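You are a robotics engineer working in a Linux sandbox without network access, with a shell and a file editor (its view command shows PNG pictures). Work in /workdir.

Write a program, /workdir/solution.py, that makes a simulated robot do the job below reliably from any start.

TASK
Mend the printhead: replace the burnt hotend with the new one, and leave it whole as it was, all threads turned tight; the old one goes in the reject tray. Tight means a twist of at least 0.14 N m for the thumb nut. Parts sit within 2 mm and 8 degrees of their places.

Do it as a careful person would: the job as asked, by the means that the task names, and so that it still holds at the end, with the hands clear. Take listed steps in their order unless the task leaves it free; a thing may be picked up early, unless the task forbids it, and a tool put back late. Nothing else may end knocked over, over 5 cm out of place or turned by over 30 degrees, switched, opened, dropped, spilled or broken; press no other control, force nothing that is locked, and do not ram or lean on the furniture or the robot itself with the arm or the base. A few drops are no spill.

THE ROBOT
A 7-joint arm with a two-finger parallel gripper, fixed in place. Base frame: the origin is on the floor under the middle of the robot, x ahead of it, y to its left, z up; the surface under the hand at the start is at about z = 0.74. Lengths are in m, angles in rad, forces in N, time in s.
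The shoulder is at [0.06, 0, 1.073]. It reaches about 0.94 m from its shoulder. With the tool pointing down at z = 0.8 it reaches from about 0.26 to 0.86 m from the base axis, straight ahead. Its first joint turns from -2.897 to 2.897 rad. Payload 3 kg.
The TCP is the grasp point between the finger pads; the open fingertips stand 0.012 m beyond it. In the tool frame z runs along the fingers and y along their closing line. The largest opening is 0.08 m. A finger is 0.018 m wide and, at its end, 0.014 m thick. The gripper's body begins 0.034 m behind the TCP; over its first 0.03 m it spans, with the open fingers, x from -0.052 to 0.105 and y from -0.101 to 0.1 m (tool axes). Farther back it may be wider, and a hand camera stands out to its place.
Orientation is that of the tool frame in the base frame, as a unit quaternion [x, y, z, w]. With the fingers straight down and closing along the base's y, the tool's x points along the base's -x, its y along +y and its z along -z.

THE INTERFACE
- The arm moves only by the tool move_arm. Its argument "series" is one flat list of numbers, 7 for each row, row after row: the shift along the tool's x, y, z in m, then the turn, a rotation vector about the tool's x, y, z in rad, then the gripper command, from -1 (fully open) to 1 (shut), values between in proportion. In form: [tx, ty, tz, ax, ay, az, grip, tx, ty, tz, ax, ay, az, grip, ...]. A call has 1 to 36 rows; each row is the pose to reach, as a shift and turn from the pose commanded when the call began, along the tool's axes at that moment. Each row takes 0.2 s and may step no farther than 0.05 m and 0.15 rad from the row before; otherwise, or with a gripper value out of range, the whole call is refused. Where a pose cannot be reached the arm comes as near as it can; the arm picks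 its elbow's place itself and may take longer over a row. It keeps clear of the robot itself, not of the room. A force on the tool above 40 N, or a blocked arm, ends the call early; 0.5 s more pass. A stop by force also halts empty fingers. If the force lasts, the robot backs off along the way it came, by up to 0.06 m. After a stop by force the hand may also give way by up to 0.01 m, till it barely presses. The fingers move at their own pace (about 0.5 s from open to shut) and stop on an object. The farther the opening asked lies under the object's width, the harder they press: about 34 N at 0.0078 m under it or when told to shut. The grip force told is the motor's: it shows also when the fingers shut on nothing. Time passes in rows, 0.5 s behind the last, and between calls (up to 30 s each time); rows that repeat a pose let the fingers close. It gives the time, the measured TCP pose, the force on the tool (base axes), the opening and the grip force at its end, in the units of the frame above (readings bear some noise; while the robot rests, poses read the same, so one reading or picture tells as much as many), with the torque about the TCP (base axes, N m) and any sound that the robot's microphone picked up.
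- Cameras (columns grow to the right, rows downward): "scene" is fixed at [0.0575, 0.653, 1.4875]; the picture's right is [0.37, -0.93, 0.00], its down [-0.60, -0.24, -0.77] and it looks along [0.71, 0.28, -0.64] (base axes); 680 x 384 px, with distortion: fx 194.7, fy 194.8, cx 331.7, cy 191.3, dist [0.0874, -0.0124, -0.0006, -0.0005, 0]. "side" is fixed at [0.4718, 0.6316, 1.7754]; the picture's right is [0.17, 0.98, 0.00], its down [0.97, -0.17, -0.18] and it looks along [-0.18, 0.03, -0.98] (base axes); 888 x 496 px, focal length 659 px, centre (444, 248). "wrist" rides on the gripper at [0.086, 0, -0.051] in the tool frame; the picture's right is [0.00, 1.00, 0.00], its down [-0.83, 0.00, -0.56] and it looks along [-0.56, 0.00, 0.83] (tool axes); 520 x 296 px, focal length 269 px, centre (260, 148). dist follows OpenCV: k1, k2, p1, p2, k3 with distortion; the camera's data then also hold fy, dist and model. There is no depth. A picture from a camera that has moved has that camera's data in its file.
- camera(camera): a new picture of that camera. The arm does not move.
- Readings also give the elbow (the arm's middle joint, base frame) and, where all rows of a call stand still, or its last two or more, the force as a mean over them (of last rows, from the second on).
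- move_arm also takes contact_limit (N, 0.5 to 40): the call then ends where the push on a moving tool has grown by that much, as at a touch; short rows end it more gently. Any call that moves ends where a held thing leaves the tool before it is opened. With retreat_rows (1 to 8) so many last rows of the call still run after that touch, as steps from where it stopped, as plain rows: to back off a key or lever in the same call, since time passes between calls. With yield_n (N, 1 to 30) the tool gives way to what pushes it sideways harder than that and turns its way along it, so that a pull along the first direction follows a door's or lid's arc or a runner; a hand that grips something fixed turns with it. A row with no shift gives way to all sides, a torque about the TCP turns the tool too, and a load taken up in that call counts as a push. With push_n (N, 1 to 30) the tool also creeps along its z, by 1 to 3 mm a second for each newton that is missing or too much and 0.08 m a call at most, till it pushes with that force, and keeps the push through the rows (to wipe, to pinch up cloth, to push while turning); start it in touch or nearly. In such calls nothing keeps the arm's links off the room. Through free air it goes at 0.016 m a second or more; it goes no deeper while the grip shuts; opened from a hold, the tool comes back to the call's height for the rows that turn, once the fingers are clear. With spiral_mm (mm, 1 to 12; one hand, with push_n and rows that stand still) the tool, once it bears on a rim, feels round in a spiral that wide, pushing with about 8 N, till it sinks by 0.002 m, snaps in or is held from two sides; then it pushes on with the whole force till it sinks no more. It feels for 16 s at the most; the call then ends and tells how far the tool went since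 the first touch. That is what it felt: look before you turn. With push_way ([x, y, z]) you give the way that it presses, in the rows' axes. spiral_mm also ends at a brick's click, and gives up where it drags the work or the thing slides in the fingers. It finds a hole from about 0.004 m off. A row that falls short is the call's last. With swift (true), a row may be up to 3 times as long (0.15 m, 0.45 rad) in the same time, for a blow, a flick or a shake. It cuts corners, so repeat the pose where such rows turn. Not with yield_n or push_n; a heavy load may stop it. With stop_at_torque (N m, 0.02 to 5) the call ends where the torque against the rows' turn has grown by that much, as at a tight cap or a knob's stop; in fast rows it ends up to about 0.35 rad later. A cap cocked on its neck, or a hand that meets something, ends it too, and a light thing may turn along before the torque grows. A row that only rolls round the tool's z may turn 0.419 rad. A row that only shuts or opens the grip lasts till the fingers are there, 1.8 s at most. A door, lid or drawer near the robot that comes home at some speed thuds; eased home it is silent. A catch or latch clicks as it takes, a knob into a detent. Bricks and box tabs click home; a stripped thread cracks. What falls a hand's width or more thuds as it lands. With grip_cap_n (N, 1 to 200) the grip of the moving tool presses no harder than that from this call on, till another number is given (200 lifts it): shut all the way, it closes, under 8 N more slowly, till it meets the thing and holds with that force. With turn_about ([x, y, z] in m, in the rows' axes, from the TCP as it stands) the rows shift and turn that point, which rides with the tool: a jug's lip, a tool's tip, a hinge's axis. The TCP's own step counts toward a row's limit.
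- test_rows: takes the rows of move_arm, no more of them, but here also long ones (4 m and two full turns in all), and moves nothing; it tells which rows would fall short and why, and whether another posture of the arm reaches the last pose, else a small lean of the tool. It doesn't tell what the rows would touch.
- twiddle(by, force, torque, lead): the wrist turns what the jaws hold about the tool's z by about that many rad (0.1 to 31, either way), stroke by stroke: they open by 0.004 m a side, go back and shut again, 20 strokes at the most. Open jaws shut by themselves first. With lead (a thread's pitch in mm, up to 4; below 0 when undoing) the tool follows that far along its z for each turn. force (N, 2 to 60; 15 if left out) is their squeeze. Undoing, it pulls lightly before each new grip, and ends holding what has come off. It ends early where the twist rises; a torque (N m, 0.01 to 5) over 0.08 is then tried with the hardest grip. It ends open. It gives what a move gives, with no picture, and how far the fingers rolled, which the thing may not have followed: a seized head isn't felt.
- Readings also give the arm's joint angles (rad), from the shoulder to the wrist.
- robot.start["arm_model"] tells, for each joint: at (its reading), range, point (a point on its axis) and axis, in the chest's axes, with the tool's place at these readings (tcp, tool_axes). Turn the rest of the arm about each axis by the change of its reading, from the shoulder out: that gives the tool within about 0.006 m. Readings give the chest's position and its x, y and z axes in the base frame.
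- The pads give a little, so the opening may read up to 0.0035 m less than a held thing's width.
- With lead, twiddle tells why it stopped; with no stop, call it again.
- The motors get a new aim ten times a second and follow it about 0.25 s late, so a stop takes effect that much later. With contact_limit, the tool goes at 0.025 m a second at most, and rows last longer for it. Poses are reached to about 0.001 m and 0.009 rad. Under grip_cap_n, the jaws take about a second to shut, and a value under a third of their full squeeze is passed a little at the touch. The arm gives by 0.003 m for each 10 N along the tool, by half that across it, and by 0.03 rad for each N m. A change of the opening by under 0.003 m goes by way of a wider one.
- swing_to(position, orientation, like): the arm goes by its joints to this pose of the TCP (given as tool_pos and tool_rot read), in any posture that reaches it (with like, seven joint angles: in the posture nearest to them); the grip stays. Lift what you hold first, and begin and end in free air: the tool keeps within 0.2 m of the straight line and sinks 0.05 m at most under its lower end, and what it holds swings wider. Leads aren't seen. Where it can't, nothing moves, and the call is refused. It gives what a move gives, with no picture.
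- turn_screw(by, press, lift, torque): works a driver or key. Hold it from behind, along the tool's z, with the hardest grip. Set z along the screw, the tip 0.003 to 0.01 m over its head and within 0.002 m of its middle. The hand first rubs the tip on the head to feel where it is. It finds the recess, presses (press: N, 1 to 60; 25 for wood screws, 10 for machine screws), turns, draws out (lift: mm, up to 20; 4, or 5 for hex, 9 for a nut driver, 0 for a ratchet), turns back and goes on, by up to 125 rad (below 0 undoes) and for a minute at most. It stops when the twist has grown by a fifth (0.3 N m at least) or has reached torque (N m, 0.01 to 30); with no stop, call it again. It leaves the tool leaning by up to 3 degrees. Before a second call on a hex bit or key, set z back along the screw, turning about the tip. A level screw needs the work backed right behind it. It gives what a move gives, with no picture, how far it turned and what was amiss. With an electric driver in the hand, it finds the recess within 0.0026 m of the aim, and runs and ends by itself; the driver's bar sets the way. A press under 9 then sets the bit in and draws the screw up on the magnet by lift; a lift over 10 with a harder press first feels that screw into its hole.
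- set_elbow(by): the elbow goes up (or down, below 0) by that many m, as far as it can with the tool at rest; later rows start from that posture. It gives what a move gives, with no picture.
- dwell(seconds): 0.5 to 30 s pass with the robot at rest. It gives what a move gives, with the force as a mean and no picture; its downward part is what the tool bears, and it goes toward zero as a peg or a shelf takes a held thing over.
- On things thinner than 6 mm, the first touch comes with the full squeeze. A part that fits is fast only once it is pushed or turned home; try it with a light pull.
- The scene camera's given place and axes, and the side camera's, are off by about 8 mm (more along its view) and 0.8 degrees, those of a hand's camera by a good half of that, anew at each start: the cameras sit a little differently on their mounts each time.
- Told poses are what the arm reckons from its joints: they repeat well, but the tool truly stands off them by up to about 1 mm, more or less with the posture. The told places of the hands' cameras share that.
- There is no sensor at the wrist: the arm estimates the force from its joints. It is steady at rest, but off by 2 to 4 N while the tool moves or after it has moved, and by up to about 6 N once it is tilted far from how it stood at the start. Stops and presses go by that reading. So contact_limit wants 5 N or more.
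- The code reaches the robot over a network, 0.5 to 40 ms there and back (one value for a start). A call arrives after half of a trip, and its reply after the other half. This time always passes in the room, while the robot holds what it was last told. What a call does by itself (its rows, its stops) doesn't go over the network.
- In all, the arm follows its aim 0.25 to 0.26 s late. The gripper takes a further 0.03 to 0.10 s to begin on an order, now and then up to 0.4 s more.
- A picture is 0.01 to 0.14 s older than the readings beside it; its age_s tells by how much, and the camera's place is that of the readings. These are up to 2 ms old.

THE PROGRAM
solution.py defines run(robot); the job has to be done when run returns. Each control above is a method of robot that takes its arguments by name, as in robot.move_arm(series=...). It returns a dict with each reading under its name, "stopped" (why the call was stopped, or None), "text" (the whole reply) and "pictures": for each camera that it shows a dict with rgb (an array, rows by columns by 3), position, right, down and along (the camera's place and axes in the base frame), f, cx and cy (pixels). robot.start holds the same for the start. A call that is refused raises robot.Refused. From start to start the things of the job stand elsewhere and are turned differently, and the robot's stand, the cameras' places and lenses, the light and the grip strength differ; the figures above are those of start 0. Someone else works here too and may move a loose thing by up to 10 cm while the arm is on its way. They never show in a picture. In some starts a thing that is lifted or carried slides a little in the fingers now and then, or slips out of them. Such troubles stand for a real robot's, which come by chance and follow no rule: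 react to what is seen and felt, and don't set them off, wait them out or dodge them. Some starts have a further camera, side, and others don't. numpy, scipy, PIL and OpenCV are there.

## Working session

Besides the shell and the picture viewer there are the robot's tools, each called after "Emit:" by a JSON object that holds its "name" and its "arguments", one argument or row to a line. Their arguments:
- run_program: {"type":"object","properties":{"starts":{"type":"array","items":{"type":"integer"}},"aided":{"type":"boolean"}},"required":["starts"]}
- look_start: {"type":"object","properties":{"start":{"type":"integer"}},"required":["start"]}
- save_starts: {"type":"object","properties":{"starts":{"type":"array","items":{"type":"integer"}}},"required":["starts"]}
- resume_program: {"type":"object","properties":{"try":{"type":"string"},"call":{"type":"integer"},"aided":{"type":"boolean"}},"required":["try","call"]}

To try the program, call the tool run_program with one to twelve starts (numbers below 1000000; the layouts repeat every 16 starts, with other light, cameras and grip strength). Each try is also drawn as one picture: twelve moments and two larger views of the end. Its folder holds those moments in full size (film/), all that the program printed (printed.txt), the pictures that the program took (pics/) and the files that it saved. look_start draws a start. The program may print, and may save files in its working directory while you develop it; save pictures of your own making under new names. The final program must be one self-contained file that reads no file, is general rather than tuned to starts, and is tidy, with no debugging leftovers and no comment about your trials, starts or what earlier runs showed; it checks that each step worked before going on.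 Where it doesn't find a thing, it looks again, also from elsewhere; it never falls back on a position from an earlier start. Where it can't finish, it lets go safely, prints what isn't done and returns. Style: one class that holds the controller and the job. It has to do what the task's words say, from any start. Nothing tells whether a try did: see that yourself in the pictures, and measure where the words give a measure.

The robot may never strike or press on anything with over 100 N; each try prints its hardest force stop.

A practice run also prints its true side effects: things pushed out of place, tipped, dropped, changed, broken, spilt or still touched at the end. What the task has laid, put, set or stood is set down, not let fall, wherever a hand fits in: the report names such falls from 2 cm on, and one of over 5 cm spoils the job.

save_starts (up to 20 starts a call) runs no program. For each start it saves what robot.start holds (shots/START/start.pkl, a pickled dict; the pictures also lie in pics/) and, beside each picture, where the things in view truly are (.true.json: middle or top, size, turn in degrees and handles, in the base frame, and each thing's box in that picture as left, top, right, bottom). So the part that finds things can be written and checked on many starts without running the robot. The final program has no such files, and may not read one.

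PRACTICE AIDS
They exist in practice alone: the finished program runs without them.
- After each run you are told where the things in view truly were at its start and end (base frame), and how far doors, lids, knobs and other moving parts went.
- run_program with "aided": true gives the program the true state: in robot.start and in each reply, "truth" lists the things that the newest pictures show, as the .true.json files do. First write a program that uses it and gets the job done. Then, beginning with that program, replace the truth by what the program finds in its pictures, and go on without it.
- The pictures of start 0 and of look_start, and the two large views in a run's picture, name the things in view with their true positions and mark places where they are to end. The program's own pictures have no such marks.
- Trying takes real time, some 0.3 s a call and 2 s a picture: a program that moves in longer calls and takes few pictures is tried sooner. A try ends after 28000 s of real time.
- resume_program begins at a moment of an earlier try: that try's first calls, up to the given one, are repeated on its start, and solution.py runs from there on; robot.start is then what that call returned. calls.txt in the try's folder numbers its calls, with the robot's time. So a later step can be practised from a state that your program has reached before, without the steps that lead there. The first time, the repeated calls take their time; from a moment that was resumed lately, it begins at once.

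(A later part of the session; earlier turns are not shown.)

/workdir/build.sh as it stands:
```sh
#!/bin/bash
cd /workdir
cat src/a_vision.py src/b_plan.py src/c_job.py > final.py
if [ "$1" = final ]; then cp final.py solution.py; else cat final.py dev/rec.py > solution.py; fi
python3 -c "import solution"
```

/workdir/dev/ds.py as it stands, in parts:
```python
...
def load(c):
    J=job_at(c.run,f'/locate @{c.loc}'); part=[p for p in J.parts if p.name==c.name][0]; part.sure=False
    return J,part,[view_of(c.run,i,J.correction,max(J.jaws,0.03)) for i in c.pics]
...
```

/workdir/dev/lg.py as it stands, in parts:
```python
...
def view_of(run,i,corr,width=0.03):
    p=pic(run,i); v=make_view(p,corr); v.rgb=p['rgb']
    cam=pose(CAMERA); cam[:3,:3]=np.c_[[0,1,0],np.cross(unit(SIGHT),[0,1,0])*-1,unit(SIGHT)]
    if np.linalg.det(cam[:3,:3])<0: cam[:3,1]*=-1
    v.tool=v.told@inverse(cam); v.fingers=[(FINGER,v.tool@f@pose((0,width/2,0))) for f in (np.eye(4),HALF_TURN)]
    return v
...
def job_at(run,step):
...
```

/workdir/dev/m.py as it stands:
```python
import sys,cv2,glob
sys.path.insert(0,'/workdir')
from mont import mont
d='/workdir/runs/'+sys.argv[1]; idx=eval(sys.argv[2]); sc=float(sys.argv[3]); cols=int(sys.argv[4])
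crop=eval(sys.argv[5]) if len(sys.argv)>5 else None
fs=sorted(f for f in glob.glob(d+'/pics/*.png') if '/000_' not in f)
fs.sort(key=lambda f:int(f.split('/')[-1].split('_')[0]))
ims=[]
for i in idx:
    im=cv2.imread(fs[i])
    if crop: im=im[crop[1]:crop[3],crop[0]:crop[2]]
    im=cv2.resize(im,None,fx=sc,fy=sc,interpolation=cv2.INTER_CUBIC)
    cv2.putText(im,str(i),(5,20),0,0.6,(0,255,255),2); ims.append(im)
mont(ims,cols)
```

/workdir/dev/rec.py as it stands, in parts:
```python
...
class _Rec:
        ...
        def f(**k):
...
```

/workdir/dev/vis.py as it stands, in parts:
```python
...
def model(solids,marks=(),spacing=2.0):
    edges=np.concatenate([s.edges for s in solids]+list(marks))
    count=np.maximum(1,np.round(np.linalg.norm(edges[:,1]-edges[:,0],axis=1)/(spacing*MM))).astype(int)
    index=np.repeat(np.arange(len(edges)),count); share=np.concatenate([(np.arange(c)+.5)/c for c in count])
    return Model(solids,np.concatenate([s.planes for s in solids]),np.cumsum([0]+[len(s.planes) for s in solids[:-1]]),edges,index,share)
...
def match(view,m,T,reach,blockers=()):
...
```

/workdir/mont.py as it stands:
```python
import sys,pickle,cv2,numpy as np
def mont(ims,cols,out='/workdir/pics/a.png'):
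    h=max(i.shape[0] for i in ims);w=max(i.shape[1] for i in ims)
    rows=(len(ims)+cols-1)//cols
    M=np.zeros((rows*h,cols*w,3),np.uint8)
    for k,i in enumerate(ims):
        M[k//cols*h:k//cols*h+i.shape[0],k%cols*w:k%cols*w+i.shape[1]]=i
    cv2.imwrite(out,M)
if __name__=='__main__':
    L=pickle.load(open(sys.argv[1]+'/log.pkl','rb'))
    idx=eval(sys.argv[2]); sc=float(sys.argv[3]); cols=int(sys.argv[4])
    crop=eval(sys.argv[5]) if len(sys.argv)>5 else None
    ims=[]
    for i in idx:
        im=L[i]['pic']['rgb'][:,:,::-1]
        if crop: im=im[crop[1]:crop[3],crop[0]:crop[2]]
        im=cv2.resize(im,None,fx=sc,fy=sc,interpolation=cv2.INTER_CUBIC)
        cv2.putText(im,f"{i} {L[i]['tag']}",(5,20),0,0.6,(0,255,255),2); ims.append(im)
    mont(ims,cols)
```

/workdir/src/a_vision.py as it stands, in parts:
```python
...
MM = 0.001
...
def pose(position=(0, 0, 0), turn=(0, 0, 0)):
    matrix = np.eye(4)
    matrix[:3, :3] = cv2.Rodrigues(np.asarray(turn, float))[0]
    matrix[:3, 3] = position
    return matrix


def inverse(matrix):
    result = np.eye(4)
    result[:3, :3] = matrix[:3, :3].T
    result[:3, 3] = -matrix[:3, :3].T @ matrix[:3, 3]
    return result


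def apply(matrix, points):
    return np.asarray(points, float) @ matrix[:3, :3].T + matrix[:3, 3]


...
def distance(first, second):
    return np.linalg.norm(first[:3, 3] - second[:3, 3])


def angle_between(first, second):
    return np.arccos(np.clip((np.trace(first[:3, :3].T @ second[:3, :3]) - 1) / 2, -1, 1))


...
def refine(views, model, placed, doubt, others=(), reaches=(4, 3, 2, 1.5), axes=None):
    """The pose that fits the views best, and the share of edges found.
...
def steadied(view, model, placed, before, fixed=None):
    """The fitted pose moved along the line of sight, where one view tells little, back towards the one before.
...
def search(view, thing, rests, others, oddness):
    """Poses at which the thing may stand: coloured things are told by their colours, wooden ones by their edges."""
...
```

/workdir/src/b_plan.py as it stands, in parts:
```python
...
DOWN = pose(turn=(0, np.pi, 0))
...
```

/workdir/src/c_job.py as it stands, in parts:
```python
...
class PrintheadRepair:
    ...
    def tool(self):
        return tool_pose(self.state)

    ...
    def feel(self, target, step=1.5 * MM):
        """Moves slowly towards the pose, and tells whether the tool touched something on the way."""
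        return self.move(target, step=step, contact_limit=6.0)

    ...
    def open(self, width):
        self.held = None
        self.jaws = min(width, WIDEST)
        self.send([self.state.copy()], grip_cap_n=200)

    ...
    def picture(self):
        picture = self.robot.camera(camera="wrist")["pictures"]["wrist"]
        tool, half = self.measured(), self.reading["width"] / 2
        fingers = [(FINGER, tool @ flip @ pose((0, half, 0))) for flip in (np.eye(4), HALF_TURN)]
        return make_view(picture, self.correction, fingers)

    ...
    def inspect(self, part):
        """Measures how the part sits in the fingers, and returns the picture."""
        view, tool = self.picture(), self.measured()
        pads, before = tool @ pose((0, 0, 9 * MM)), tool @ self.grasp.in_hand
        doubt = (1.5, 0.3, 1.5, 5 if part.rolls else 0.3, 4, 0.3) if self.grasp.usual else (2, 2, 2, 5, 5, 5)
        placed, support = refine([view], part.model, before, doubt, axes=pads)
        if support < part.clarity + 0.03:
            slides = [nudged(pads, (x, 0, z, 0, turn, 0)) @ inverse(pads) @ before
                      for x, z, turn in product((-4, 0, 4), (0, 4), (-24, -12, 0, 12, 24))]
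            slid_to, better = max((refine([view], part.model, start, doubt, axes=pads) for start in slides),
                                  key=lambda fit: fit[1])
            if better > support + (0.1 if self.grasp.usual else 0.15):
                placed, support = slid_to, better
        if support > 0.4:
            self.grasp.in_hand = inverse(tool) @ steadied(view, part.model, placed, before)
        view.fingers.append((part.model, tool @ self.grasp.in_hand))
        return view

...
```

```bash
cd /workdir && awk '/==== fit the front thumb nut/,/==== check/' runs/027_start116/trace.txt | cut -c1-170 | grep -v "look(\|refine\|best_fit\|agreement" | head -70; echo; awk '/==== fit the cowl/,/==== fit the rear/' runs/027_start122/trace.txt | cut -c1-190 | grep -v "look(\|best_fit\|agreement" | head -60
```

```text
==== fit the front thumb nut call 549 t 894.7 q [1.068, 0.942, 0.019, 1.213, -0.019, 0.777, 0.298]
> fit(front thumb nut) call 549
  > fetch(front thumb nut) call 549
    > pick(front thumb nut) call 549
      plan_grasp(front thumb nut) = G(tool([-0.1, -115.3, 29.7] yaw 121.2 lean 0.4) w21.4 c0.00 True)
      > take_hold(front thumb nut, G(tool([-0.1, -115.3, 29.7] yaw 121.2 lean 0.4) w21.4 c0.00 True)) call 549
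        confirm(front thumb nut, .) = True pic 70
        feel(tool([0.3, -115.2, 35.7] yaw 121.2 lean 0.4), 0.0025) = False err [-0.5, 0.12, -0.5] 0.33 F [-0.6, 0.8, 1.4]
        aim(tool([0.3, -115.2, 35.7] yaw 121.2 lean 0.4), 0.0005) = None err [0.14, 0.05, 0.3] 0.15 F [-1.1, -0.9, 1.1]
        feel(tool([0.3, -115.3, 29.7] yaw 121.2 lean 0.4)) = False err [0.12, 0.08, -0.5] 0.15 F [-0.7, 0.2, 1.1]
        shut(7) = 0.0207
        shut(20) = 0.0207
      inspect(front thumb nut) = . in_hand [-0.58, -0.13, 28.73] [-0.7, -0.1, 90.0] pic 71
  > insert(front thumb nut) call 560
    inspect(front thumb nut) = . in_hand [-0.48, -0.14, 28.84] [-0.7, -0.1, 90.0] pic 72
    aim(tool([35.0, -22.7, 88.8] yaw 90.1 lean 0.7)) = None err [0.03, 0.5, -0.34] 0.43 F [-0.1, -0.2, 1.0]
    feel(tool([35.0, -22.7, 78.1] yaw 90.1 lean 0.7)) = True err [0.03, 0.64, 6.86] 0.51 F [-0.3, 0.0, 0.6]
    inspect(front thumb nut) = . in_hand [-0.6, -0.48, 28.74] [-0.9, -0.2, 90.0] pic 73
    aim(tool([35.0, -22.1, 88.8] yaw 90.1 lean 1.0)) = None err [0.05, -0.07, 0.25] 0.28 F [-0.3, -0.9, 1.2]
    feel(tool([35.0, -22.1, 78.1] yaw 90.1 lean 1.0)) = True err [0.05, -0.92, 1.95] 0.28 F [-1.4, -0.1, 1.7]
  > tighten(front thumb nut) call 575
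    stroke_range(tool([35.0, -23.0, 75.9] yaw 90.0 lean 0.0)) = (-0.6358, 4.214)
    > nut_rise(front thumb nut) call 575
    nut_rise() = 0.003919
    feel(tool([35.0, -23.0, 82.8] yaw -73.7 lean 0.0), 0.0025) = False err [-0.03, -0.27, 0.1] 0.23 F [-1.5, 0.5, 0.5]
    aim(tool([35.0, -23.0, 80.8] yaw -73.7 lean 0.0), 0.0004) = None err [0.18, 0.08, 0.2] 0.23 F [-1.3, 0.3, 1.2]
    shut(16) = 0.021
    shut(16) = 0.0207
    shut(16) = 0.0207
    shut(16) = 0.021
    shut(16) = 0.021
    shut(16) = 0.0207
    shut(16) = 0.0207
    shut(16) = 0.021
    shut(16) = 0.021
      shut(200) = 0.0207
      # move_arm call 650 t 1049.5 w 0.0207 ['stopped in row 2: the torque grew by the amount asked; the commanded pose is now the measured one']
    resists(front thumb nut) = True
      shut(200) = 0.0207
      # move_arm call 653 t 1052.3 w 0.0207 ['stopped in row 3: the torque grew by the amount asked; the commanded pose is now the measured one']
    resists(front thumb nut) = True
    > nut_rise(front thumb nut) call 655
    nut_rise() = -0.0006001
==== check the reject tray call 658 t 1061.1 q [0.962, 0.873, 0.07, 1.279, -0.061, 0.988, 0.257]

==== fit the cowl call 342 t 564.3 q [0.791, 0.85, 0.183, 1.333, -0.168, 0.967, 0.225]
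> fit(cowl) call 342
  > fetch(cowl) call 342
    > pick(cowl) call 342
      plan_grasp(cowl) = G(tool([44.8, -189.7, 18.5] yaw 90.0 lean 0.0) w52.8 c0.00 True)
      > take_hold(cowl, G(tool([44.8, -189.7, 18.5] yaw 90.0 lean 0.0) w52.8 c0.00 True)) call 342
        confirm(cowl, .) = True pic 47
        feel(tool([44.7, -190.0, 24.5] yaw 90.0 lean 0.1), 0.0025) = False err [-0.1, 0.35, -0.64] 0.18 F [0.8, 0.6, -0.4]
        aim(tool([44.7, -190.0, 24.5] yaw 90.0 lean 0.1), 0.0005) = None err [0.05, 0.21, -0.04] 0.18 F [0.1, 1.1, -1.3]
        feel(tool([44.7, -190.0, 18.5] yaw 90.0 lean 0.1)) = False err [-0.09, 0.07, -0.64] 0.07 F [0.5, 0.8, 1.2]
        shut(7) = 0.0529
        shut(20) = 0.0526
      inspect(cowl) = . in_hand [0.18, -0.13, 17.48] [0.1, 0.1, 89.9] pic 48
  > insert(cowl) call 354
    inspect(cowl) = . in_hand [2.12, 0.08, 21.11] [0.0, 0.1, 90.1] pic 49
    refine() = (pose([0.2, 0.4, 0.0] zxy [-0.0, 0.0, 0.0]), 0.606)
    aim(tool([0.2, 2.5, 81.1] yaw 90.1 lean 0.1)) = None err [-0.19, 0.32, -0.31] 0.40 F [-0.2, 0.4, -0.2]
    feel(tool([0.2, 2.5, 61.1] yaw 90.1 lean 0.1)) = True err [-0.4, 0.11, 17.89] 0.30 F [0.8, 1.0, 0.5]
    inspect(cowl) = . in_hand [2.2, 0.01, 21.23] [0.0, 0.1, 90.1] pic 50
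    refine() = (pose([0.1, 0.2, 0.0] zxy [-0.0, 0.0, 0.0]), 0.7264)
    aim(tool([0.1, 3.1, 81.2] yaw 90.1 lean 0.1)) = None err [0.27, -0.54, 0.17] 0.31 F [1.5, 0.5, -0.1]
    feel(tool([0.1, 3.1, 61.2] yaw 90.1 lean 0.1)) = True err [-0.01, 0.16, 17.67] 0.31 F [0.5, 1.4, -0.3]
    inspect(cowl) = . in_hand [2.16, 0.2, 21.18] [0.0, 0.1, 90.3] pic 51
    refine() = (pose([0.1, 0.4, 0.0] zxy [-0.1, 0.0, 0.0]), 0.7014)
    aim(tool([0.2, 1.9, 81.2] yaw 90.2 lean 0.1)) = None err [-0.42, 0.58, -0.18] 0.41 F [0.5, 1.9, 0.2]
    feel(tool([0.2, 1.9, 61.2] yaw 90.2 lean 0.1)) = True err [-0.99, 1.28, 17.62] 0.13 F [0.4, -0.3, -0.1]
    inspect(cowl) = . in_hand [1.98, 0.09, 21.26] [-0.1, 0.2, 90.3] pic 52
    refine() = (pose([0.1, 0.5, 0.0] zxy [0.0, 0.0, 0.0]), 0.6144)
    aim(tool([0.8, 2.5, 81.3] yaw 90.3 lean 0.2)) = None err [0.42, 0.36, 0.54] 0.23 F [1.5, 1.6, 0.2]
    feel(tool([0.8, 2.5, 61.3] yaw 90.3 lean 0.2)) = True err [-0.01, 0.65, 17.74] 0.23 F [0.7, 1.1, 0.0]
    inspect(cowl) = . in_hand [2.0, -0.11, 21.27] [-0.0, 0.2, 90.3] pic 53
    refine() = (pose([0.2, 0.3, 0.0] zxy [-0.0, 0.0, 0.0]), 0.7256)
    aim(tool([-0.7, 2.3, 81.3] yaw 90.2 lean 0.2)) = None err [0.21, 0.01, -0.07] 0.17 F [0.4, 0.7, -0.2]
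    feel(tool([-0.7, 2.3, 61.3] yaw 90.2 lean 0.2)) = True err [0.35, 0.86, 17.63] 0.17 F [1.0, 0.4, -0.2]
    inspect(cowl) = . in_hand [1.95, 0.06, 21.45] [-0.0, 0.1, 90.4] pic 54
    refine() = (pose([0.2, 0.3, -0.0] zxy [0.0, 0.0, 0.0]), 0.6912)
    aim(tool([0.2, 3.6, 81.4] yaw 90.4 lean 0.1)) = None err [0.08, 0.52, 0.05] 0.13 F [1.3, 0.7, 0.1]
    feel(tool([0.2, 3.6, 61.4] yaw 90.4 lean 0.1)) = True err [0.08, 0.38, 17.45] 0.18 F [0.8, 1.1, 1.1]
    inspect(cowl) = . in_hand [1.72, 0.04, 21.1] [-0.0, 0.1, 90.4] pic 55
    refine() = (pose([0.2, 0.2, 0.0] zxy [-0.1, -0.0, 0.0]), 0.6487)
    aim(tool([0.1, 0.5, 81.1] yaw 90.3 lean 0.1)) = None err [-0.02, -0.02, -0.4] 0.12 F [0.7, 0.9, 0.3]
    feel(tool([0.1, 0.5, 61.1] yaw 90.3 lean 0.1)) = True err [-0.16, -0.02, 16.8] 0.12 F [-0.2, 0.8, -0.9]
    inspect(cowl) = . in_hand [1.75, -0.03, 21.14] [-0.0, 0.2, 90.4] pic 56
    refine() = (pose([0.0, 0.4, 0.0] zxy [-0.0, 0.0, 0.0]), 0.6247)
    aim(tool([1.2, 2.1, 81.1] yaw 90.3 lean 0.2)) = None err [0.35, 0.41, 0.46] 0.33 F [-0.2, 1.7, -0.4]
    feel(tool([1.2, 2.1, 61.1] yaw 90.3 lean 0.2)) = True err [-0.01, 0.9, 17.66] 0.18 F [-0.5, 1.0, 0.3]
    inspect(cowl) = . in_hand [1.94, -0.04, 21.45] [-0.1, 0.1, 90.3] pic 57
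    refine() = (pose([0.2, 0.4, 0.0] zxy [0.0, 0.0, 0.0]), 0.7414)
    aim(tool([-1.2, 2.4, 81.5] yaw 90.3 lean 0.2)) = None err [0.19, -0.05, 0.05] 0.15 F [-0.2, 0.2, -1.4]
    feel(tool([-1.2, 2.4, 61.5] yaw 90.3 lean 0.2)) = True err [-0.16, 0.58, 17.25] 0.20 F [1.3, 1.1, -0.4]
  ! insert: the cowl does not go into its place
> fit(cowl) call 414
  > fetch(cowl) call 414
    > set_down(cowl, [120]) call 414
      plan_placing(cowl, [120]) = tool([59.9, -188.0, 21.6] yaw 90.0 lean 0.0)
      inspect(cowl) = . in_hand [1.94, -0.3, 21.41] [-0.0, 0.1, 90.3] pic 58
      feel(tool([59.9, -188.0, 29.5] yaw 90.0 lean 0.0), 0.0025) = False err [1.01, 0.32, -0.21] 0.30 F [-0.1, 1.1, 0.2]
      feel(tool([59.9, -188.0, 15.5] yaw 90.0 lean 0.0)) = True err [0.58, 0.74, 7.49] 0.30 F [-1.5, 0.8, 3.8]
    > locate(cowl) call 421
      recognise(., cowl, [48], [9], <function PrintheadRepair.oddness.<local) = (1.797, pose([62.7, -187.7, 0.8] zxy [179.4, 0.1, 0.1]))
```

```bash
cd /workdir && awk '/==== fit the cowl/,/==== fit the rear/' runs/027_start122/trace.txt | cut -c1-150 | grep -v "look(\|best_fit\|agreement\|refine\|aim(" | sed -n 41,110p; python3 dev/m.py 027_start122 "[48,49,55,63,64,65]" 1.3 2
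```

```text
      recognise(., cowl, [48], [9], <function PrintheadRepair.oddness.<local) = (1.797, pose([62.7, -187.7, 0.8] zxy [179.4, 0.1, 0.1]))
      > measure(cowl, [0.4213, 0.4192, 0.7485], .) call 423
        find_pose() = (pose([63.0, -187.4, 0.3] zxy [179.4, 0.1, 0.1]), 0.9451)
      measure() = pose([63.0, -187.4, 0.3] zxy [179.4, 0.1, 0.1])
    > pick(cowl) call 427
      plan_grasp(cowl) = G(tool([63.0, -187.4, 18.3] yaw 89.4 lean 0.2) w52.8 c0.00 True)
      > take_hold(cowl, G(tool([63.0, -187.4, 18.3] yaw 89.4 lean 0.2) w52.8 c0.00 True)) call 427
        confirm(cowl, .) = True pic 62
        feel(tool([62.7, -187.4, 24.3] yaw 89.5 lean 0.1), 0.0025) = False err [0.41, 0.07, 0.01] 0.13 F [-0.2, -0.1, -0.1]
        feel(tool([62.8, -187.4, 18.3] yaw 89.5 lean 0.1)) = False err [0.53, -0.22, -0.39] 0.13 F [0.6, 1.1, 0.6]
        shut(7) = 0.0529
        shut(20) = 0.0526
      inspect(cowl) = . in_hand [-0.41, 0.02, 17.52] [-0.1, 0.2, 90.0] pic 63
  > insert(cowl) call 437
    inspect(cowl) = . in_hand [1.78, -0.2, 20.9] [0.2, 0.2, 90.1] pic 64
    feel(tool([-0.0, 2.0, 60.9] yaw 90.1 lean 0.3)) = True err [-0.13, 0.29, 17.5] 0.11 F [0.1, 0.7, 1.2]
    inspect(cowl) = . in_hand [1.83, -0.05, 20.92] [0.4, 0.2, 90.3] pic 65
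    feel(tool([-0.0, 2.7, 60.9] yaw 90.2 lean 0.4)) = True err [-0.42, 0.29, 17.56] 0.38 F [0.2, 1.4, -0.7]
    inspect(cowl) = . in_hand [1.8, 0.11, 20.99] [0.2, 0.1, 90.3] pic 66
    feel(tool([0.1, 1.4, 61.0] yaw 90.2 lean 0.2)) = True err [0.49, 0.65, 17.51] 0.23 F [1.2, 0.5, 0.1]
    inspect(cowl) = . in_hand [1.6, -0.09, 20.66] [0.2, 0.2, 90.2] pic 67
    feel(tool([0.7, 1.7, 60.7] yaw 90.2 lean 0.3)) = True err [-0.07, 0.93, 17.84] 0.31 F [1.1, 1.3, -0.2]
    inspect(cowl) = . in_hand [1.75, -0.23, 20.88] [0.2, 0.2, 90.3] pic 68
    feel(tool([-0.7, 2.0, 60.9] yaw 90.2 lean 0.2)) = True err [0.09, 0.04, 17.61] 0.22 F [0.2, 0.0, -1.0]
    inspect(cowl) = . in_hand [1.69, -0.13, 20.74] [0.4, 0.1, 90.3] pic 69
    feel(tool([0.1, 3.3, 60.7] yaw 90.3 lean 0.5)) = True err [-0.18, 0.8, 17.65] 0.46 F [0.9, 1.5, 1.2]
    inspect(cowl) = . in_hand [1.67, -0.28, 20.79] [0.1, 0.2, 90.3] pic 70
    feel(tool([-0.1, 0.7, 60.8] yaw 90.3 lean 0.2)) = True err [-0.6, -0.16, 17.71] 0.30 F [0.2, 0.7, 0.4]
    inspect(cowl) = . in_hand [1.81, 0.07, 21.02] [0.1, 0.1, 90.3] pic 71
    feel(tool([1.4, 2.0, 61.0] yaw 90.3 lean 0.2)) = True err [-0.54, -0.1, 17.57] 0.10 F [-0.3, 0.4, 0.0]
    inspect(cowl) = . in_hand [1.68, -0.07, 20.83] [0.0, 0.2, 90.2] pic 72
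    feel(tool([-1.3, 2.1, 60.8] yaw 90.2 lean 0.2)) = True err [-0.24, -0.46, 17.67] 0.19 F [0.5, -0.1, 0.0]
  ! insert: the cowl does not go into its place
> fit(cowl) call 501
  > fetch(cowl) call 501
    > set_down(cowl, [120]) call 501
      plan_placing(cowl, [120]) = tool([59.9, -188.3, 20.9] yaw 90.0 lean 0.0)
      inspect(cowl) = . in_hand [1.76, -0.09, 21.01] [0.2, 0.2, 90.2] pic 73
      feel(tool([59.9, -188.3, 29.2] yaw 90.0 lean 0.0), 0.0025) = False err [0.42, -0.46, 1.69] 0.46 F [0.8, 1.3, -1.0]
      feel(tool([59.9, -188.3, 15.2] yaw 90.0 lean 0.0)) = True err [0.49, -0.1, 7.79] 0.46 F [1.4, 0.4, 0.2]
    > locate(cowl) call 508
      recognise(., cowl, [48], [9], <function PrintheadRepair.oddness.<local) = (1.791, pose([60.7, -188.7, 0.6] zxy [179.5, 0.1, 0.0]))
      > measure(cowl, [0.4192, 0.42, 0.7483], .) call 510
        find_pose() = (pose([61.0, -188.3, 0.4] zxy [-0.4, 0.2, 0.0]), 0.9363)
      measure() = pose([61.0, -188.3, 0.4] zxy [-0.4, 0.2, 0.0])
    > pick(cowl) call 514
      plan_grasp(cowl) = G(tool([61.0, -188.4, 18.4] yaw 89.6 lean 0.2) w52.8 c0.00 True)
      > take_hold(cowl, G(tool([61.0, -188.4, 18.4] yaw 89.6 lean 0.2) w52.8 c0.00 True)) call 514
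        confirm(cowl, .) = True pic 77
        feel(tool([60.9, -188.6, 24.4] yaw 89.6 lean 0.1), 0.0025) = False err [0.13, -0.19, 0.55] 0.06 F [1.7, 0.8, 0.1]
        feel(tool([60.9, -188.6, 18.4] yaw 89.6 lean 0.1)) = False err [-0.43, 0.1, -0.15] 0.06 F [0.6, 0.6, 1.0]
        shut(7) = 0.0529
        shut(20) = 0.0526
      inspect(cowl) = . in_hand [0.03, -0.07, 17.75] [-0.1, 0.1, 89.9] pic 78
  > insert(cowl) call 525
    inspect(cowl) = . in_hand [-0.03, -0.29, 17.66] [-0.2, 0.2, 89.9] pic 79
    feel(tool([-0.0, 0.3, 57.7] yaw 89.9 lean 0.2)) = False err [0.34, -0.0, 2.34] 0.16 F [1.0, 1.3, 2.9]
  > press_home(cowl) call 532
    > touch_top(cowl, 0.006) call 532
      plan_grasp(cowl) = G(tool([0.0, 0.0, 60.0] yaw 90.0 lean 0.0) w52.8 c0.00 True)
      feel(tool([0.0, 0.0, 67.7] yaw 90.0 lean 0.0)) = True err [-0.59, 0.61, 5.9] 0.27 F [0.4, -0.4, 1.5]
    touch_top() = -0.0001
    confirm(cowl, .) = True pic 80
==== fit the rear thumb nut call 540 t 887.2 q [0.771, 0.883, 0.216, 1.281, -0.199, 0.997, 0.243]
```

View /workdir/pics/a.png

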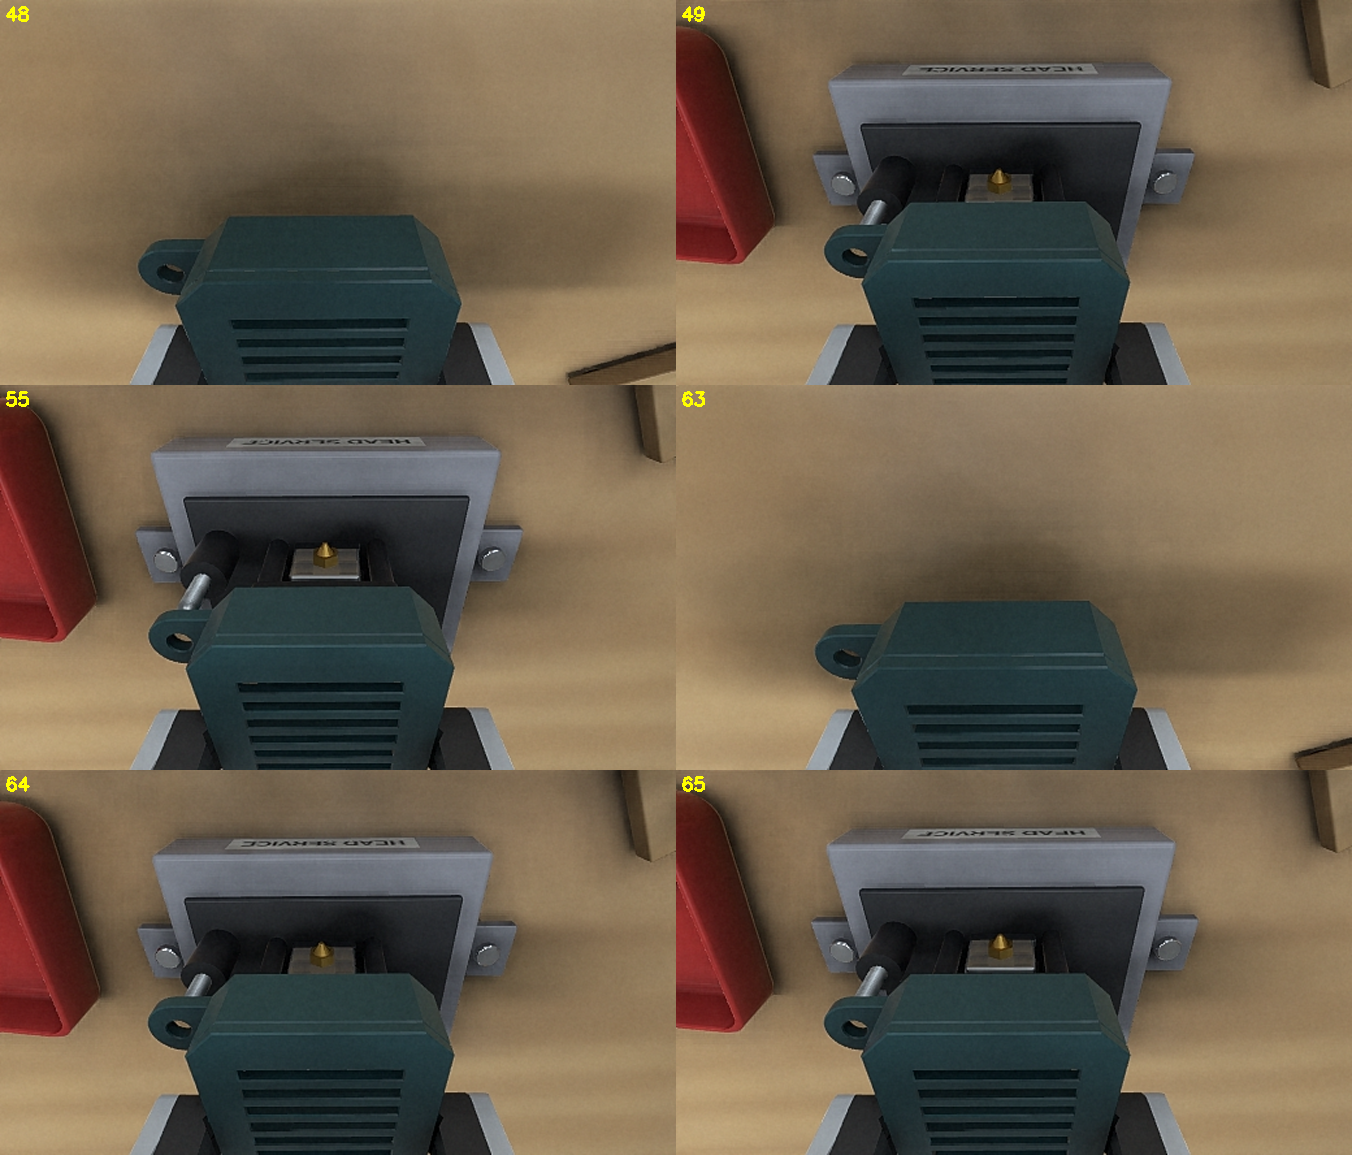

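```bash
cd /workdir && cat > dev/t18.py <<'EOF'
from dev.ds import *
rows=[]
for d in sorted(glob.glob('/workdir/runs/0[12]*')):
    run=os.path.basename(d)
    if not os.path.exists(d+'/trace.txt'): continue
    prev=None; usual=None; w=0.03
    for l in open(d+'/trace.txt'):
        m=re.search(r'> (take_hold|unscrew)\((.*?), G\(.* (True|False)\)',l)
        if m: prev=None; usual=m.group(3)=='True'
        m=re.search(r'shut\(\d+\) = ([\d.]+)',l)
        if m: w=float(m.group(1))
        m=re.search(r'inspect\((.*?)\) = \. in_hand (\[.*?\]) (\[.*?\]) pic (\d+)',l)
        if m and usual:
            cur=(m.group(1),np.array(eval(m.group(2))),np.array(eval(m.group(3))),int(m.group(4)))
            if prev is not None and np.linalg.norm(cur[1]-prev[1])>1.3: rows.append((run,w,prev,cur)); print(run,cur[0],prev[3],cur[3],(cur[1]-prev[1]).round(1),((cur[2]-prev[2]+180)%360-180).round(1))
            prev=cur
pickle.dump(rows,open('/tmp/slides.pkl','wb'))
EOF
python3 dev/t18.py; ls runs | cut -c1-3 | uniq -c | tail -14
```

```text
018_start13 fan 24 25 [1.8 0.1 3.4] [0.9 0.1 0.2]
018_start13 cowl 51 52 [4.1 0.2 4.6] [ 2.3 -0.2 -0.1]
018_start13 cowl 52 53 [ 3.2 -0.9  3.6] [-0.5 -0.3 -0.2]
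018_start6 burnt hotend 38 39 [-0.4 -0.2  1.7] [ 1.3 -2.3 -0.3]
022_start17 fan 51 52 [ 0.5 -0.3  1.6] [-0.3 -0.1  0.1]
022_start21 rear thumb nut 18 19 [-1.1  0.3 -0.8] [-1.9  0.   0. ]
022_start28 fan 50 51 [ 2.2 -0.1  2.7] [0.3 0.1 0.3]
022_start30 front thumb nut 14 15 [ 1.4 -0.4  1.9] [-0.7 -0.2  0. ]
025_start42 cowl 124 125 [-0.8  0.3  1.5] [-2.2 -0.3  0.3]
026_start45 rear thumb nut 85 86 [ 4.3 -0.   5.1] [-0.1  0.1  0. ]
027_start122 cowl 48 49 [1.9 0.2 3.6] [-0.1  0.   0.2]
027_start122 cowl 63 64 [ 2.2 -0.2  3.4] [0.3 0.  0.1]
      4 014
      1 015
      1 016
      1 017
      4 018
      1 019
      1 020
      1 021
     12 022
      1 023
      1 024
     12 025
     12 026
     12 027
```

```bash
cd /workdir && cat > dev/t19.py <<'EOF'
from dev.ds import *
rows=pickle.load(open('/tmp/slides.pkl','rb'))
def inh(c):
    T=pose(c[1]/1000); T[:3,:3]=Rotation.from_euler('xyz',c[2],degrees=True).as_matrix()@DOWN[:3,:3].T; return T
for run,w,prev,cur in rows:
    try:
        st=pickle.load(open(f'/workdir/runs/{run}/states.pkl','rb')); J=job_at(run,list(st)[-1])
    except Exception as e: print(run,'x',e); continue
    part=[p for p in J.parts if p.name==cur[0]][0]; out=[]
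    for c in (prev,cur):
        v=view_of(run,c[3],J.correction,w); tool=v.tool; pads=tool@pose((0,0,9*MM)); T=tool@inh(c)
        fits=[refine([v],part.model,T@np.eye(4) if k==0 else tool@pose((-k*MM,0,k*MM))@inh(c),(3,0.5,3,5 if part.rolls else 0.3,4,0.3),axes=pads) for k in (0,1.5)]
        T,s=max(fits,key=lambda f:f[1]); out.append((apply(inverse(tool)@T,part.model.middle)*1000,s,(inverse(tool)@T)))
    print(run,cur[0],'told',(cur[1]-prev[1]).round(1),'raw',(out[1][0]-out[0][0]).round(1),'ang %.1f'%np.degrees(angle_between(out[0][2],out[1][2])),'first raw-told',(out[0][0]-apply(inh(prev),part.model.middle)*1000).round(1),'%.2f %.2f'%(out[0][1],out[1][1]))
EOF
python3 dev/t19.py
```

```text
018_start13 fan told [1.8 0.1 3.4] raw [ 0.3 -0.   4.9] ang 1.3 first raw-told [-0.4  0.1  0.1] 0.86 0.88
018_start13 cowl told [4.1 0.2 4.6] raw [1.3 0.5 6.1] ang 0.7 first raw-told [0.  0.1 0. ] 0.54 0.52
018_start13 cowl told [ 3.2 -0.9  3.6] raw [ 4.7 -1.   2.6] ang 0.5 first raw-told [-2.5  0.3  1.5] 0.52 0.91
018_start6 burnt hotend told [-0.4 -0.2  1.7] raw [ 0.1 -0.2 -0. ] ang 0.9 first raw-told [-2.1 -0.1  2. ] 0.64 0.69
022_start17 fan told [ 0.5 -0.3  1.6] raw [ 0.1 -0.1  1.8] ang 0.3 first raw-told [-1.2  0.3  0.7] 0.87 0.91
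022_start21 rear thumb nut told [-1.1  0.3 -0.8] raw [ 0.1  0.1 -0.1] ang 1.5 first raw-told [-0.9  0.  -0.3] 0.75 0.80
022_start28 fan told [ 2.2 -0.1  2.7] raw [0.4 0.  4.3] ang 0.3 first raw-told [-0.2 -0.1 -0.2] 0.92 0.91
022_start30 front thumb nut told [ 1.4 -0.4  1.9] raw [ 0.3 -0.1  2.8] ang 0.8 first raw-told [-0.2  0.   0. ] 0.80 0.85
025_start42 cowl told [-0.8  0.3  1.5] raw [-2.5  0.5  3.1] ang 2.5 first raw-told [ 0.2 -0.3 -0.4] 0.63 0.90
026_start45 rear thumb nut told [ 4.3 -0.   5.1] raw [ 3.2 -0.1  6.6] ang 0.6 first raw-told [-0.1  0.   0.2] 0.73 0.84
027_start122 cowl told [1.9 0.2 3.6] raw [0.1 0.  5.1] ang 0.2 first raw-told [-0.   0.2 -0.2] 0.85 0.90
027_start122 cowl told [ 2.2 -0.2  3.4] raw [-0.  -0.1  4.8] ang 0.3 first raw-told [ 0.4  0.  -0.3] 0.87 0.89
```

```bash
cd /workdir && cat > /tmp/e.py <<'EOF'
from dev.ed import *
sub(C,[('''        """Measures how the part sits in the fingers, and returns the picture."""''',
'''        """Measures how the part sits in the fingers, where it may have slid down, and returns the picture."""'''),
('''            self.grasp.in_hand = inverse(tool) @ steadied(view, part.model, placed, before)
''','''            level = np.cross(tool[:3, 1], (0, 0, 1))
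            readings = [steadied(view, part.model, placed, before, fixed) for fixed in (None, level)]
            self.grasp.in_hand = inverse(tool) @ min(readings, key=lambda reading: distance(reading, placed))
''')])
EOF
python3 /tmp/e.py && ./build.sh && cat > dev/t20.py <<'EOF'
from dev.ds import *
from multiprocessing import Pool
def inh(c):
    T=pose(c[1]/1000); T[:3,:3]=Rotation.from_euler('xyz',c[2],degrees=True).as_matrix()@DOWN[:3,:3].T; return T
def work(d):
    run=os.path.basename(d); out=[]
    st=pickle.load(open(f'{d}/states.pkl','rb')); J=job_at(run,list(st)[-1])
    prev=None; usual=None; w=0.03
    for l in open(d+'/trace.txt'):
        m=re.search(r'> (take_hold|unscrew)\((.*?), G\(.* (True|False)\)',l)
        if m: prev=None; usual=m.group(3)=='True'
        m=re.search(r'shut\(\d+\) = ([\d.]+)',l)
        if m: w=float(m.group(1))
        m=re.search(r'inspect\((.*?)\) = \. in_hand (\[.*?\]) (\[.*?\]) pic (\d+)',l)
        if m and usual:
            cur=(m.group(1),np.array(eval(m.group(2))),np.array(eval(m.group(3))),int(m.group(4)))
            if prev is not None:
                part=[p for p in J.parts if p.name==cur[0]][0]; v=view_of(run,cur[3],J.correction,w)
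                J.picture=lambda:v; J.measured=lambda:v.tool; J.grasp=Record(in_hand=inh(prev),usual=True); J.inspect(part)
                new=J.grasp.in_hand[:3,3]*1000; out.append((run,cur[0],cur[3],cur[1]-prev[1],new-prev[1]))
            prev=cur
    return out
if __name__=='__main__':
    R=sum(Pool(2).map(work,sorted(glob.glob('/workdir/runs/027*')+glob.glob('/workdir/runs/022*'))),[])
    for r in R:
        if np.linalg.norm(r[3]-r[4])>0.7: print(r[0],r[1],r[2],r[3].round(1),r[4].round(1))
    print(len(R),np.std([r[3] for r in R],0).round(2),np.median(np.abs([r[3] for r in R]),0).round(2),np.median(np.abs([r[4] for r in R]),0).round(2))
EOF
OMP_NUM_THREADS=1 python3 dev/t20.py
```

```text
022_start17 fan 52 [ 0.5 -0.3  1.6] [0.4 0.2 0.6]
022_start28 fan 51 [ 2.2 -0.1  2.7] [-0.  -0.1  4.2]
022_start30 front thumb nut 15 [ 1.4 -0.4  1.9] [-0.1 -0.1  3. ]
022_start30 rear thumb nut 19 [ 0.5 -0.3  0.8] [-0.  -0.2  1.5]
027_start114 cowl 23 [ 0.1 -0.3  0.2] [ 0.  -0.1 -0.8]
027_start114 fan 26 [-0.3  0.4 -0.3] [-0.1  0.4 -1. ]
027_start114 clamp 29 [-0.2 -0.1 -0.1] [-0.1  0.1 -0.9]
027_start114 new hotend 44 [ 0.2 -0.   0.3] [-0.   0.1 -0.4]
027_start114 clamp 48 [-0.   0.1 -0.1] [ 0.1  0.  -1.1]
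027_start114 cowl 56 [-0.1  0.  -0.1] [ 0.   0.3 -0.7]
027_start114 front thumb nut 67 [ 0.  -0.1  0.1] [ 0.   0.1 -0.6]
027_start115 new hotend 44 [ 0.  -0.1  0.1] [-0.  -0.2  1.8]
027_start116 front thumb nut 15 [ 0.7 -0.2  0.4] [-1.5 -0.2 -2. ]
027_start116 rear thumb nut 19 [0.3 0.1 0.2] [-1.6  0.  -2. ]
027_start116 cowl 22 [ 0.  -0.1  0.1] [-0.3  0.6  0.3]
027_start116 fan 25 [0.1 0.4 0.1] [-1.8  0.2 -2.4]
027_start116 clamp 28 [-0.1  0.2 -0.1] [-2.   0.1 -2.2]
027_start116 burnt hotend 32 [-0.1 -0.2 -0.1] [-1.5 -0.1 -2. ]
027_start116 new hotend 43 [-0.1 -0.3 -0.1] [-1.6 -0.1 -1.9]
027_start116 new hotend 44 [ 0.  -0.1  0. ] [-1.8  0.  -1.6]
027_start116 new hotend 45 [-0.   0.1 -0. ] [-1.9  0.2 -1.6]
027_start116 clamp 49 [-0.   0.1 -0.1] [-1.9 -0.1 -2.4]
027_start116 fan 53 [ 0.2 -0.3  0.2] [-2.  -0.2 -2. ]
027_start116 fan 54 [-0.1  0.2 -0.1] [-2.   0.1 -2.4]
027_start116 fan 55 [0.  0.1 0.1] [-1.8 -0.1 -2.3]
027_start116 fan 56 [-0.2 -0.2 -0.3] [-2.2 -0.1 -2.2]
027_start116 fan 57 [ 0.1 -0.1  0.1] [-1.9 -0.  -2. ]
027_start116 fan 58 [-0.1  0.2 -0.1] [-1.8  0.1 -2.3]
027_start116 fan 59 [ 0.1 -0.1  0.1] [-1.8 -0.1 -2.2]
027_start116 rear thumb nut 67 [ 0.1  0.3 -0.2] [-1.6  0.  -2.2]
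027_start116 front thumb nut 72 [ 0.1 -0.   0.1] [-1.9 -0.3 -2.3]
027_start116 front thumb nut 73 [-0.1 -0.3 -0.1] [-2.  -0.3 -2.4]
027_start117 rear thumb nut 19 [0.5 0.6 1. ] [-0.2  0.4  1.3]
027_start117 new hotend 61 [-0.1  0.2 -0.2] [-0.6 -0.2 -1. ]
027_start117 new hotend 62 [0.2 0.2 0.3] [-0.4 -0.4 -0.7]
027_start121 front thumb nut 15 [ 0.1  0.2 -0. ] [ 0.2  0.1 -2. ]
027_start121 rear thumb nut 19 [-0.5  0.  -0.4] [-0.   0.2 -2.2]
027_start121 cowl 24 [0.1 0.  0.1] [-0.8  0.  -0.5]
027_start121 fan 27 [-0.   0.  -0.1] [ 0.5  0.  -2.6]
027_start121 clamp 30 [0.1 0.  0.2] [ 0.7  0.3 -1.1]
027_start121 burnt hotend 34 [ 0.1 -0.2  0.1] [-0.  -0.1 -3.2]
027_start121 new hotend 39 [-0.  -0.2 -0. ] [ 0.6  0.1 -0.8]
027_start121 clamp 43 [0.3 0.2 0.2] [ 0.3  0.4 -0.7]
027_start121 fan 47 [ 0.3 -0.1  0.4] [ 0.  -0.1 -1.9]
027_start121 cowl 51 [-0.3 -0.3 -0.3] [-1.8  0.2 -2.1]
027_start121 rear thumb nut 67 [-0.   0.3 -0.1] [ 0.1  0.2 -1.9]
027_start121 front thumb nut 88 [0.2 0.2 0.1] [ 0.2  0.2 -2.2]
027_start122 cowl 49 [1.9 0.2 3.6] [0.1 0.2 4.9]
027_start122 cowl 64 [ 2.2 -0.2  3.4] [ 0.1 -0.   4.7]
401 [0.29 0.23 0.38] [0.11 0.16 0.13] [0.08 0.14 0.17]
```

```bash
cd /workdir && cat > dev/t21.py <<'EOF'
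import glob,re,sys,collections
for d in sorted(glob.glob('/workdir/runs/'+sys.argv[1])):
    out=[]; cur=None
    for l in open(d+'/trace.txt'):
        m=re.search(r'> insert\((.*?)\)',l)
        if m: cur=[m.group(1).split()[0],0]; out.append(cur); continue
        if re.match(r'\s*(>|====|!)',l): cur=None
        if cur and 'feel(' in l: cur[1]+=1
    print(d[-12:],' '.join(f'{a}:{b}' for a,b in out if b>1), [l.strip()[-22:] for l in open(d+'/trace.txt') if l.startswith('end')])
EOF
python3 dev/t21.py "02[267]*"; awk '/==== fit the fan/,/==== fit the cowl/' runs/027_start116/trace.txt | cut -c1-150 | grep -v "look(\|best_fit\|agreement" | sed -n 10,48p
```

```text
/022_start16 new:3 front:3 ['  ] corr [1.  5.  2.9]']
/022_start17 fan:3 [' corr [-0.5 -0.9 -2.3]']
/022_start18  ['rr [  1.   -3.5 -12. ]']
/022_start19 fan:3 cowl:3 rear:3 [' corr [ 1.2 -0.7 -9.9]']
/022_start20 front:3 [' corr [ 2.3 -0.7  3.9]']
/022_start21 clamp:3 rear:3 front:3 [' corr [ 0.2 -1.4  0. ]']
/022_start23 cowl:3 rear:3 [' corr [-3.5  5.  -6.6]']
/022_start24 fan:3 front:3 [' corr [ 8.7  2.7 -1.2]']
/022_start26 fan:3 [' corr [ 1.3 -1.5 -8.8]']
/022_start27 fan:7 rear:3 [' corr [-4.6  4.4  2.7]']
/022_start28 fan:7 rear:3 front:3 [' corr [-1.1  3.9 -3.3]']
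/022_start30 new:3 rear:3 [' corr [-2.2  3.8  1.8]']
/026_start32 fan:3 cowl:3 ['  ] corr [1.2 2.8 0.6]']
/026_start34 cowl:3 [' corr [ 1.4  2.6 -0. ]']
/026_start38 clamp:3 [' corr [ 3.7 -2.   0.5]']
/026_start39 new:3 [' corr [-1.6  0.2 -7.4]']
/026_start41  [' corr [-5.  -2.3 -0.5]']
/026_start44  [' corr [-3.3  2.9 -0.2]']
/026_start45 rear:7 [' corr [-0.9  2.5  8.5]']
/026_start46  [' corr [ 0.5 -2.6  0.6]']
/026_start48 fan:7 [' corr [-0.7 -1.2 -3.9]']
/026_start49  [' corr [ 0.2 -3.3  5.8]']
/026_start52 new:2 cowl:3 [' corr [-3.8 -4.   0.8]']
/026_start53 cowl:3 [' corr [-6.3  1.7  7.5]']
027_start112 clamp:3 fan:7 cowl:3 [' corr [-5.   1.4 -7.5]']
027_start113 fan:7 cowl:3 ['  ] corr [1.7 3.9 1.7]']
027_start114 front:3 ['rr [ -0.6   3.3 -13.9]']
027_start115 new:2 cowl:3 [' corr [-0.9  0.7 11.5]']
027_start116 new:3 fan:7 front:2 [' corr [ 2.3  8.5 -1.6]']
027_start117 new:5 cowl:3 front:3 ['rr [  2.8  -6.4 -11.6]']
027_start118 front:3 [' corr [-3.6 -0.3 -9.8]']
027_start119 front:3 [' corr [ 0.2  1.7 -4.7]']
027_start121  ['rr [ -0.1  -1.6 -17.9]']
027_start122 cowl:9 cowl:9 [' corr [ 4.  -1.5  6.4]']
027_start125  [' corr [ 1.6 -2.1 10.9]']
027_start127 fan:3 rear:3 front:2 [' corr [ 0.9  1.6 -8. ]']
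        feel(tool([45.1, -175.1, 17.3] yaw 89.7 lean 2.2)) = False err [-0.9, 0.02, 0.21] 0.32 F [-0.7, -0.4, 0.7]
        shut(7) = 0.0389
        shut(18) = 0.0386
      inspect(fan) = . in_hand [-0.14, -0.15, 15.76] [-2.2, 0.1, 90.1] pic 52
  > insert(fan) call 359
    inspect(fan) = . in_hand [0.1, -0.48, 16.0] [-1.7, 0.3, 90.3] pic 53
    refine() = (pose([0.3, -0.0, 0.0] zxy [-0.1, 0.0, -0.0]), 0.6824)
    aim(tool([-0.2, -6.4, 73.0] yaw 90.2 lean 1.7)) = None err [0.31, -0.33, 0.41] 0.40 F [0.3, -0.1, 0.7]
    feel(tool([-0.2, -6.4, 61.3] yaw 90.2 lean 1.7)) = True err [0.38, -0.26, 10.21] 0.40 F [0.4, 0.3, 1.7]
    inspect(fan) = . in_hand [0.02, -0.23, 15.93] [-1.9, 0.3, 90.3] pic 54
    refine() = (pose([0.3, 0.2, 0.0] zxy [-0.1, 0.0, -0.0]), 0.6579)
    aim(tool([-0.0, -5.6, 72.9] yaw 90.3 lean 1.9)) = None err [-0.16, 0.77, -0.32] 0.25 F [0.0, 0.0, 0.1]
    feel(tool([-0.0, -5.6, 61.2] yaw 90.3 lean 1.9)) = True err [-0.16, 1.19, 9.98] 0.25 F [-1.2, 0.1, 0.7]
    inspect(fan) = . in_hand [0.06, -0.16, 15.98] [-1.9, 0.3, 90.4] pic 55
    refine() = (pose([0.3, 0.1, 0.0] zxy [-0.0, 0.0, -0.0]), 0.6474)
    aim(tool([0.0, -7.0, 73.0] yaw 90.3 lean 1.9)) = None err [-0.49, 0.4, -0.37] 0.43 F [-0.1, 0.0, 0.3]
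    feel(tool([0.0, -7.0, 61.3] yaw 90.3 lean 1.9)) = True err [-0.49, 0.4, 9.93] 0.43 F [0.2, -0.3, 1.3]
    inspect(fan) = . in_hand [-0.15, -0.32, 15.71] [-1.9, 0.3, 90.4] pic 56
    refine() = (pose([0.3, 0.2, 0.0] zxy [-0.0, 0.0, -0.0]), 0.6601)
    aim(tool([0.6, -6.5, 72.7] yaw 90.4 lean 1.9)) = None err [0.43, 0.63, 0.1] 0.09 F [-0.7, 0.6, 1.9]
    feel(tool([0.6, -6.5, 61.0] yaw 90.4 lean 1.9)) = True err [0.22, 0.84, 10.4] 0.09 F [-0.7, 0.0, 1.9]
    inspect(fan) = . in_hand [-0.03, -0.46, 15.84] [-1.8, 0.2, 90.4] pic 57
    refine() = (pose([0.4, 0.1, 0.0] zxy [-0.1, 0.0, -0.0]), 0.6739)
    aim(tool([-0.9, -6.5, 72.8] yaw 90.3 lean 1.8)) = None err [-0.05, 0.4, -0.23] 0.08 F [-1.6, 0.1, 0.8]
    feel(tool([-0.9, -6.5, 61.1] yaw 90.3 lean 1.8)) = True err [0.16, 0.18, 9.97] 0.08 F [-1.5, -0.3, 1.7]
    inspect(fan) = . in_hand [-0.15, -0.24, 15.72] [-1.9, 0.3, 90.4] pic 58
    refine() = (pose([0.2, 0.1, 0.0] zxy [-0.0, 0.0, -0.0]), 0.6846)
    aim(tool([-0.1, -5.1, 72.7] yaw 90.3 lean 2.0)) = None err [-0.33, -0.35, -0.22] 0.33 F [-0.7, -0.1, 1.1]
    feel(tool([-0.1, -5.1, 61.0] yaw 90.3 lean 2.0)) = True err [-0.25, 0.43, 10.08] 0.33 F [-0.1, 0.7, 1.0]
    inspect(fan) = . in_hand [-0.02, -0.36, 15.85] [-1.7, 0.2, 90.4] pic 59
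    refine() = (pose([0.2, 0.0, 0.0] zxy [-0.1, 0.0, -0.0]), 0.6829)
    aim(tool([-0.3, -7.9, 72.8] yaw 90.4 lean 1.8)) = None err [-0.36, 0.18, -0.35] 0.45 F [-1.2, 1.1, 0.5]
    feel(tool([-0.3, -7.9, 61.1] yaw 90.4 lean 1.8)) = True err [-0.0, 0.11, 3.65] 0.35 F [-0.2, 0.4, 2.3]
  > press_home(fan) call 411
    > touch_top(fan, 0.006) call 411
      plan_grasp(fan) = G(tool([0.0, -7.0, 62.5] yaw 90.0 lean 0.0) w39.6 c0.00 True)
      feel(tool([0.0, -7.0, 64.1] yaw 90.0 lean 0.0)) = True err [0.01, 0.72, 4.8] 0.23 F [-0.6, -0.2, 1.6]
    touch_top() = -0.0012
    confirm(fan, .) = True pic 60
```

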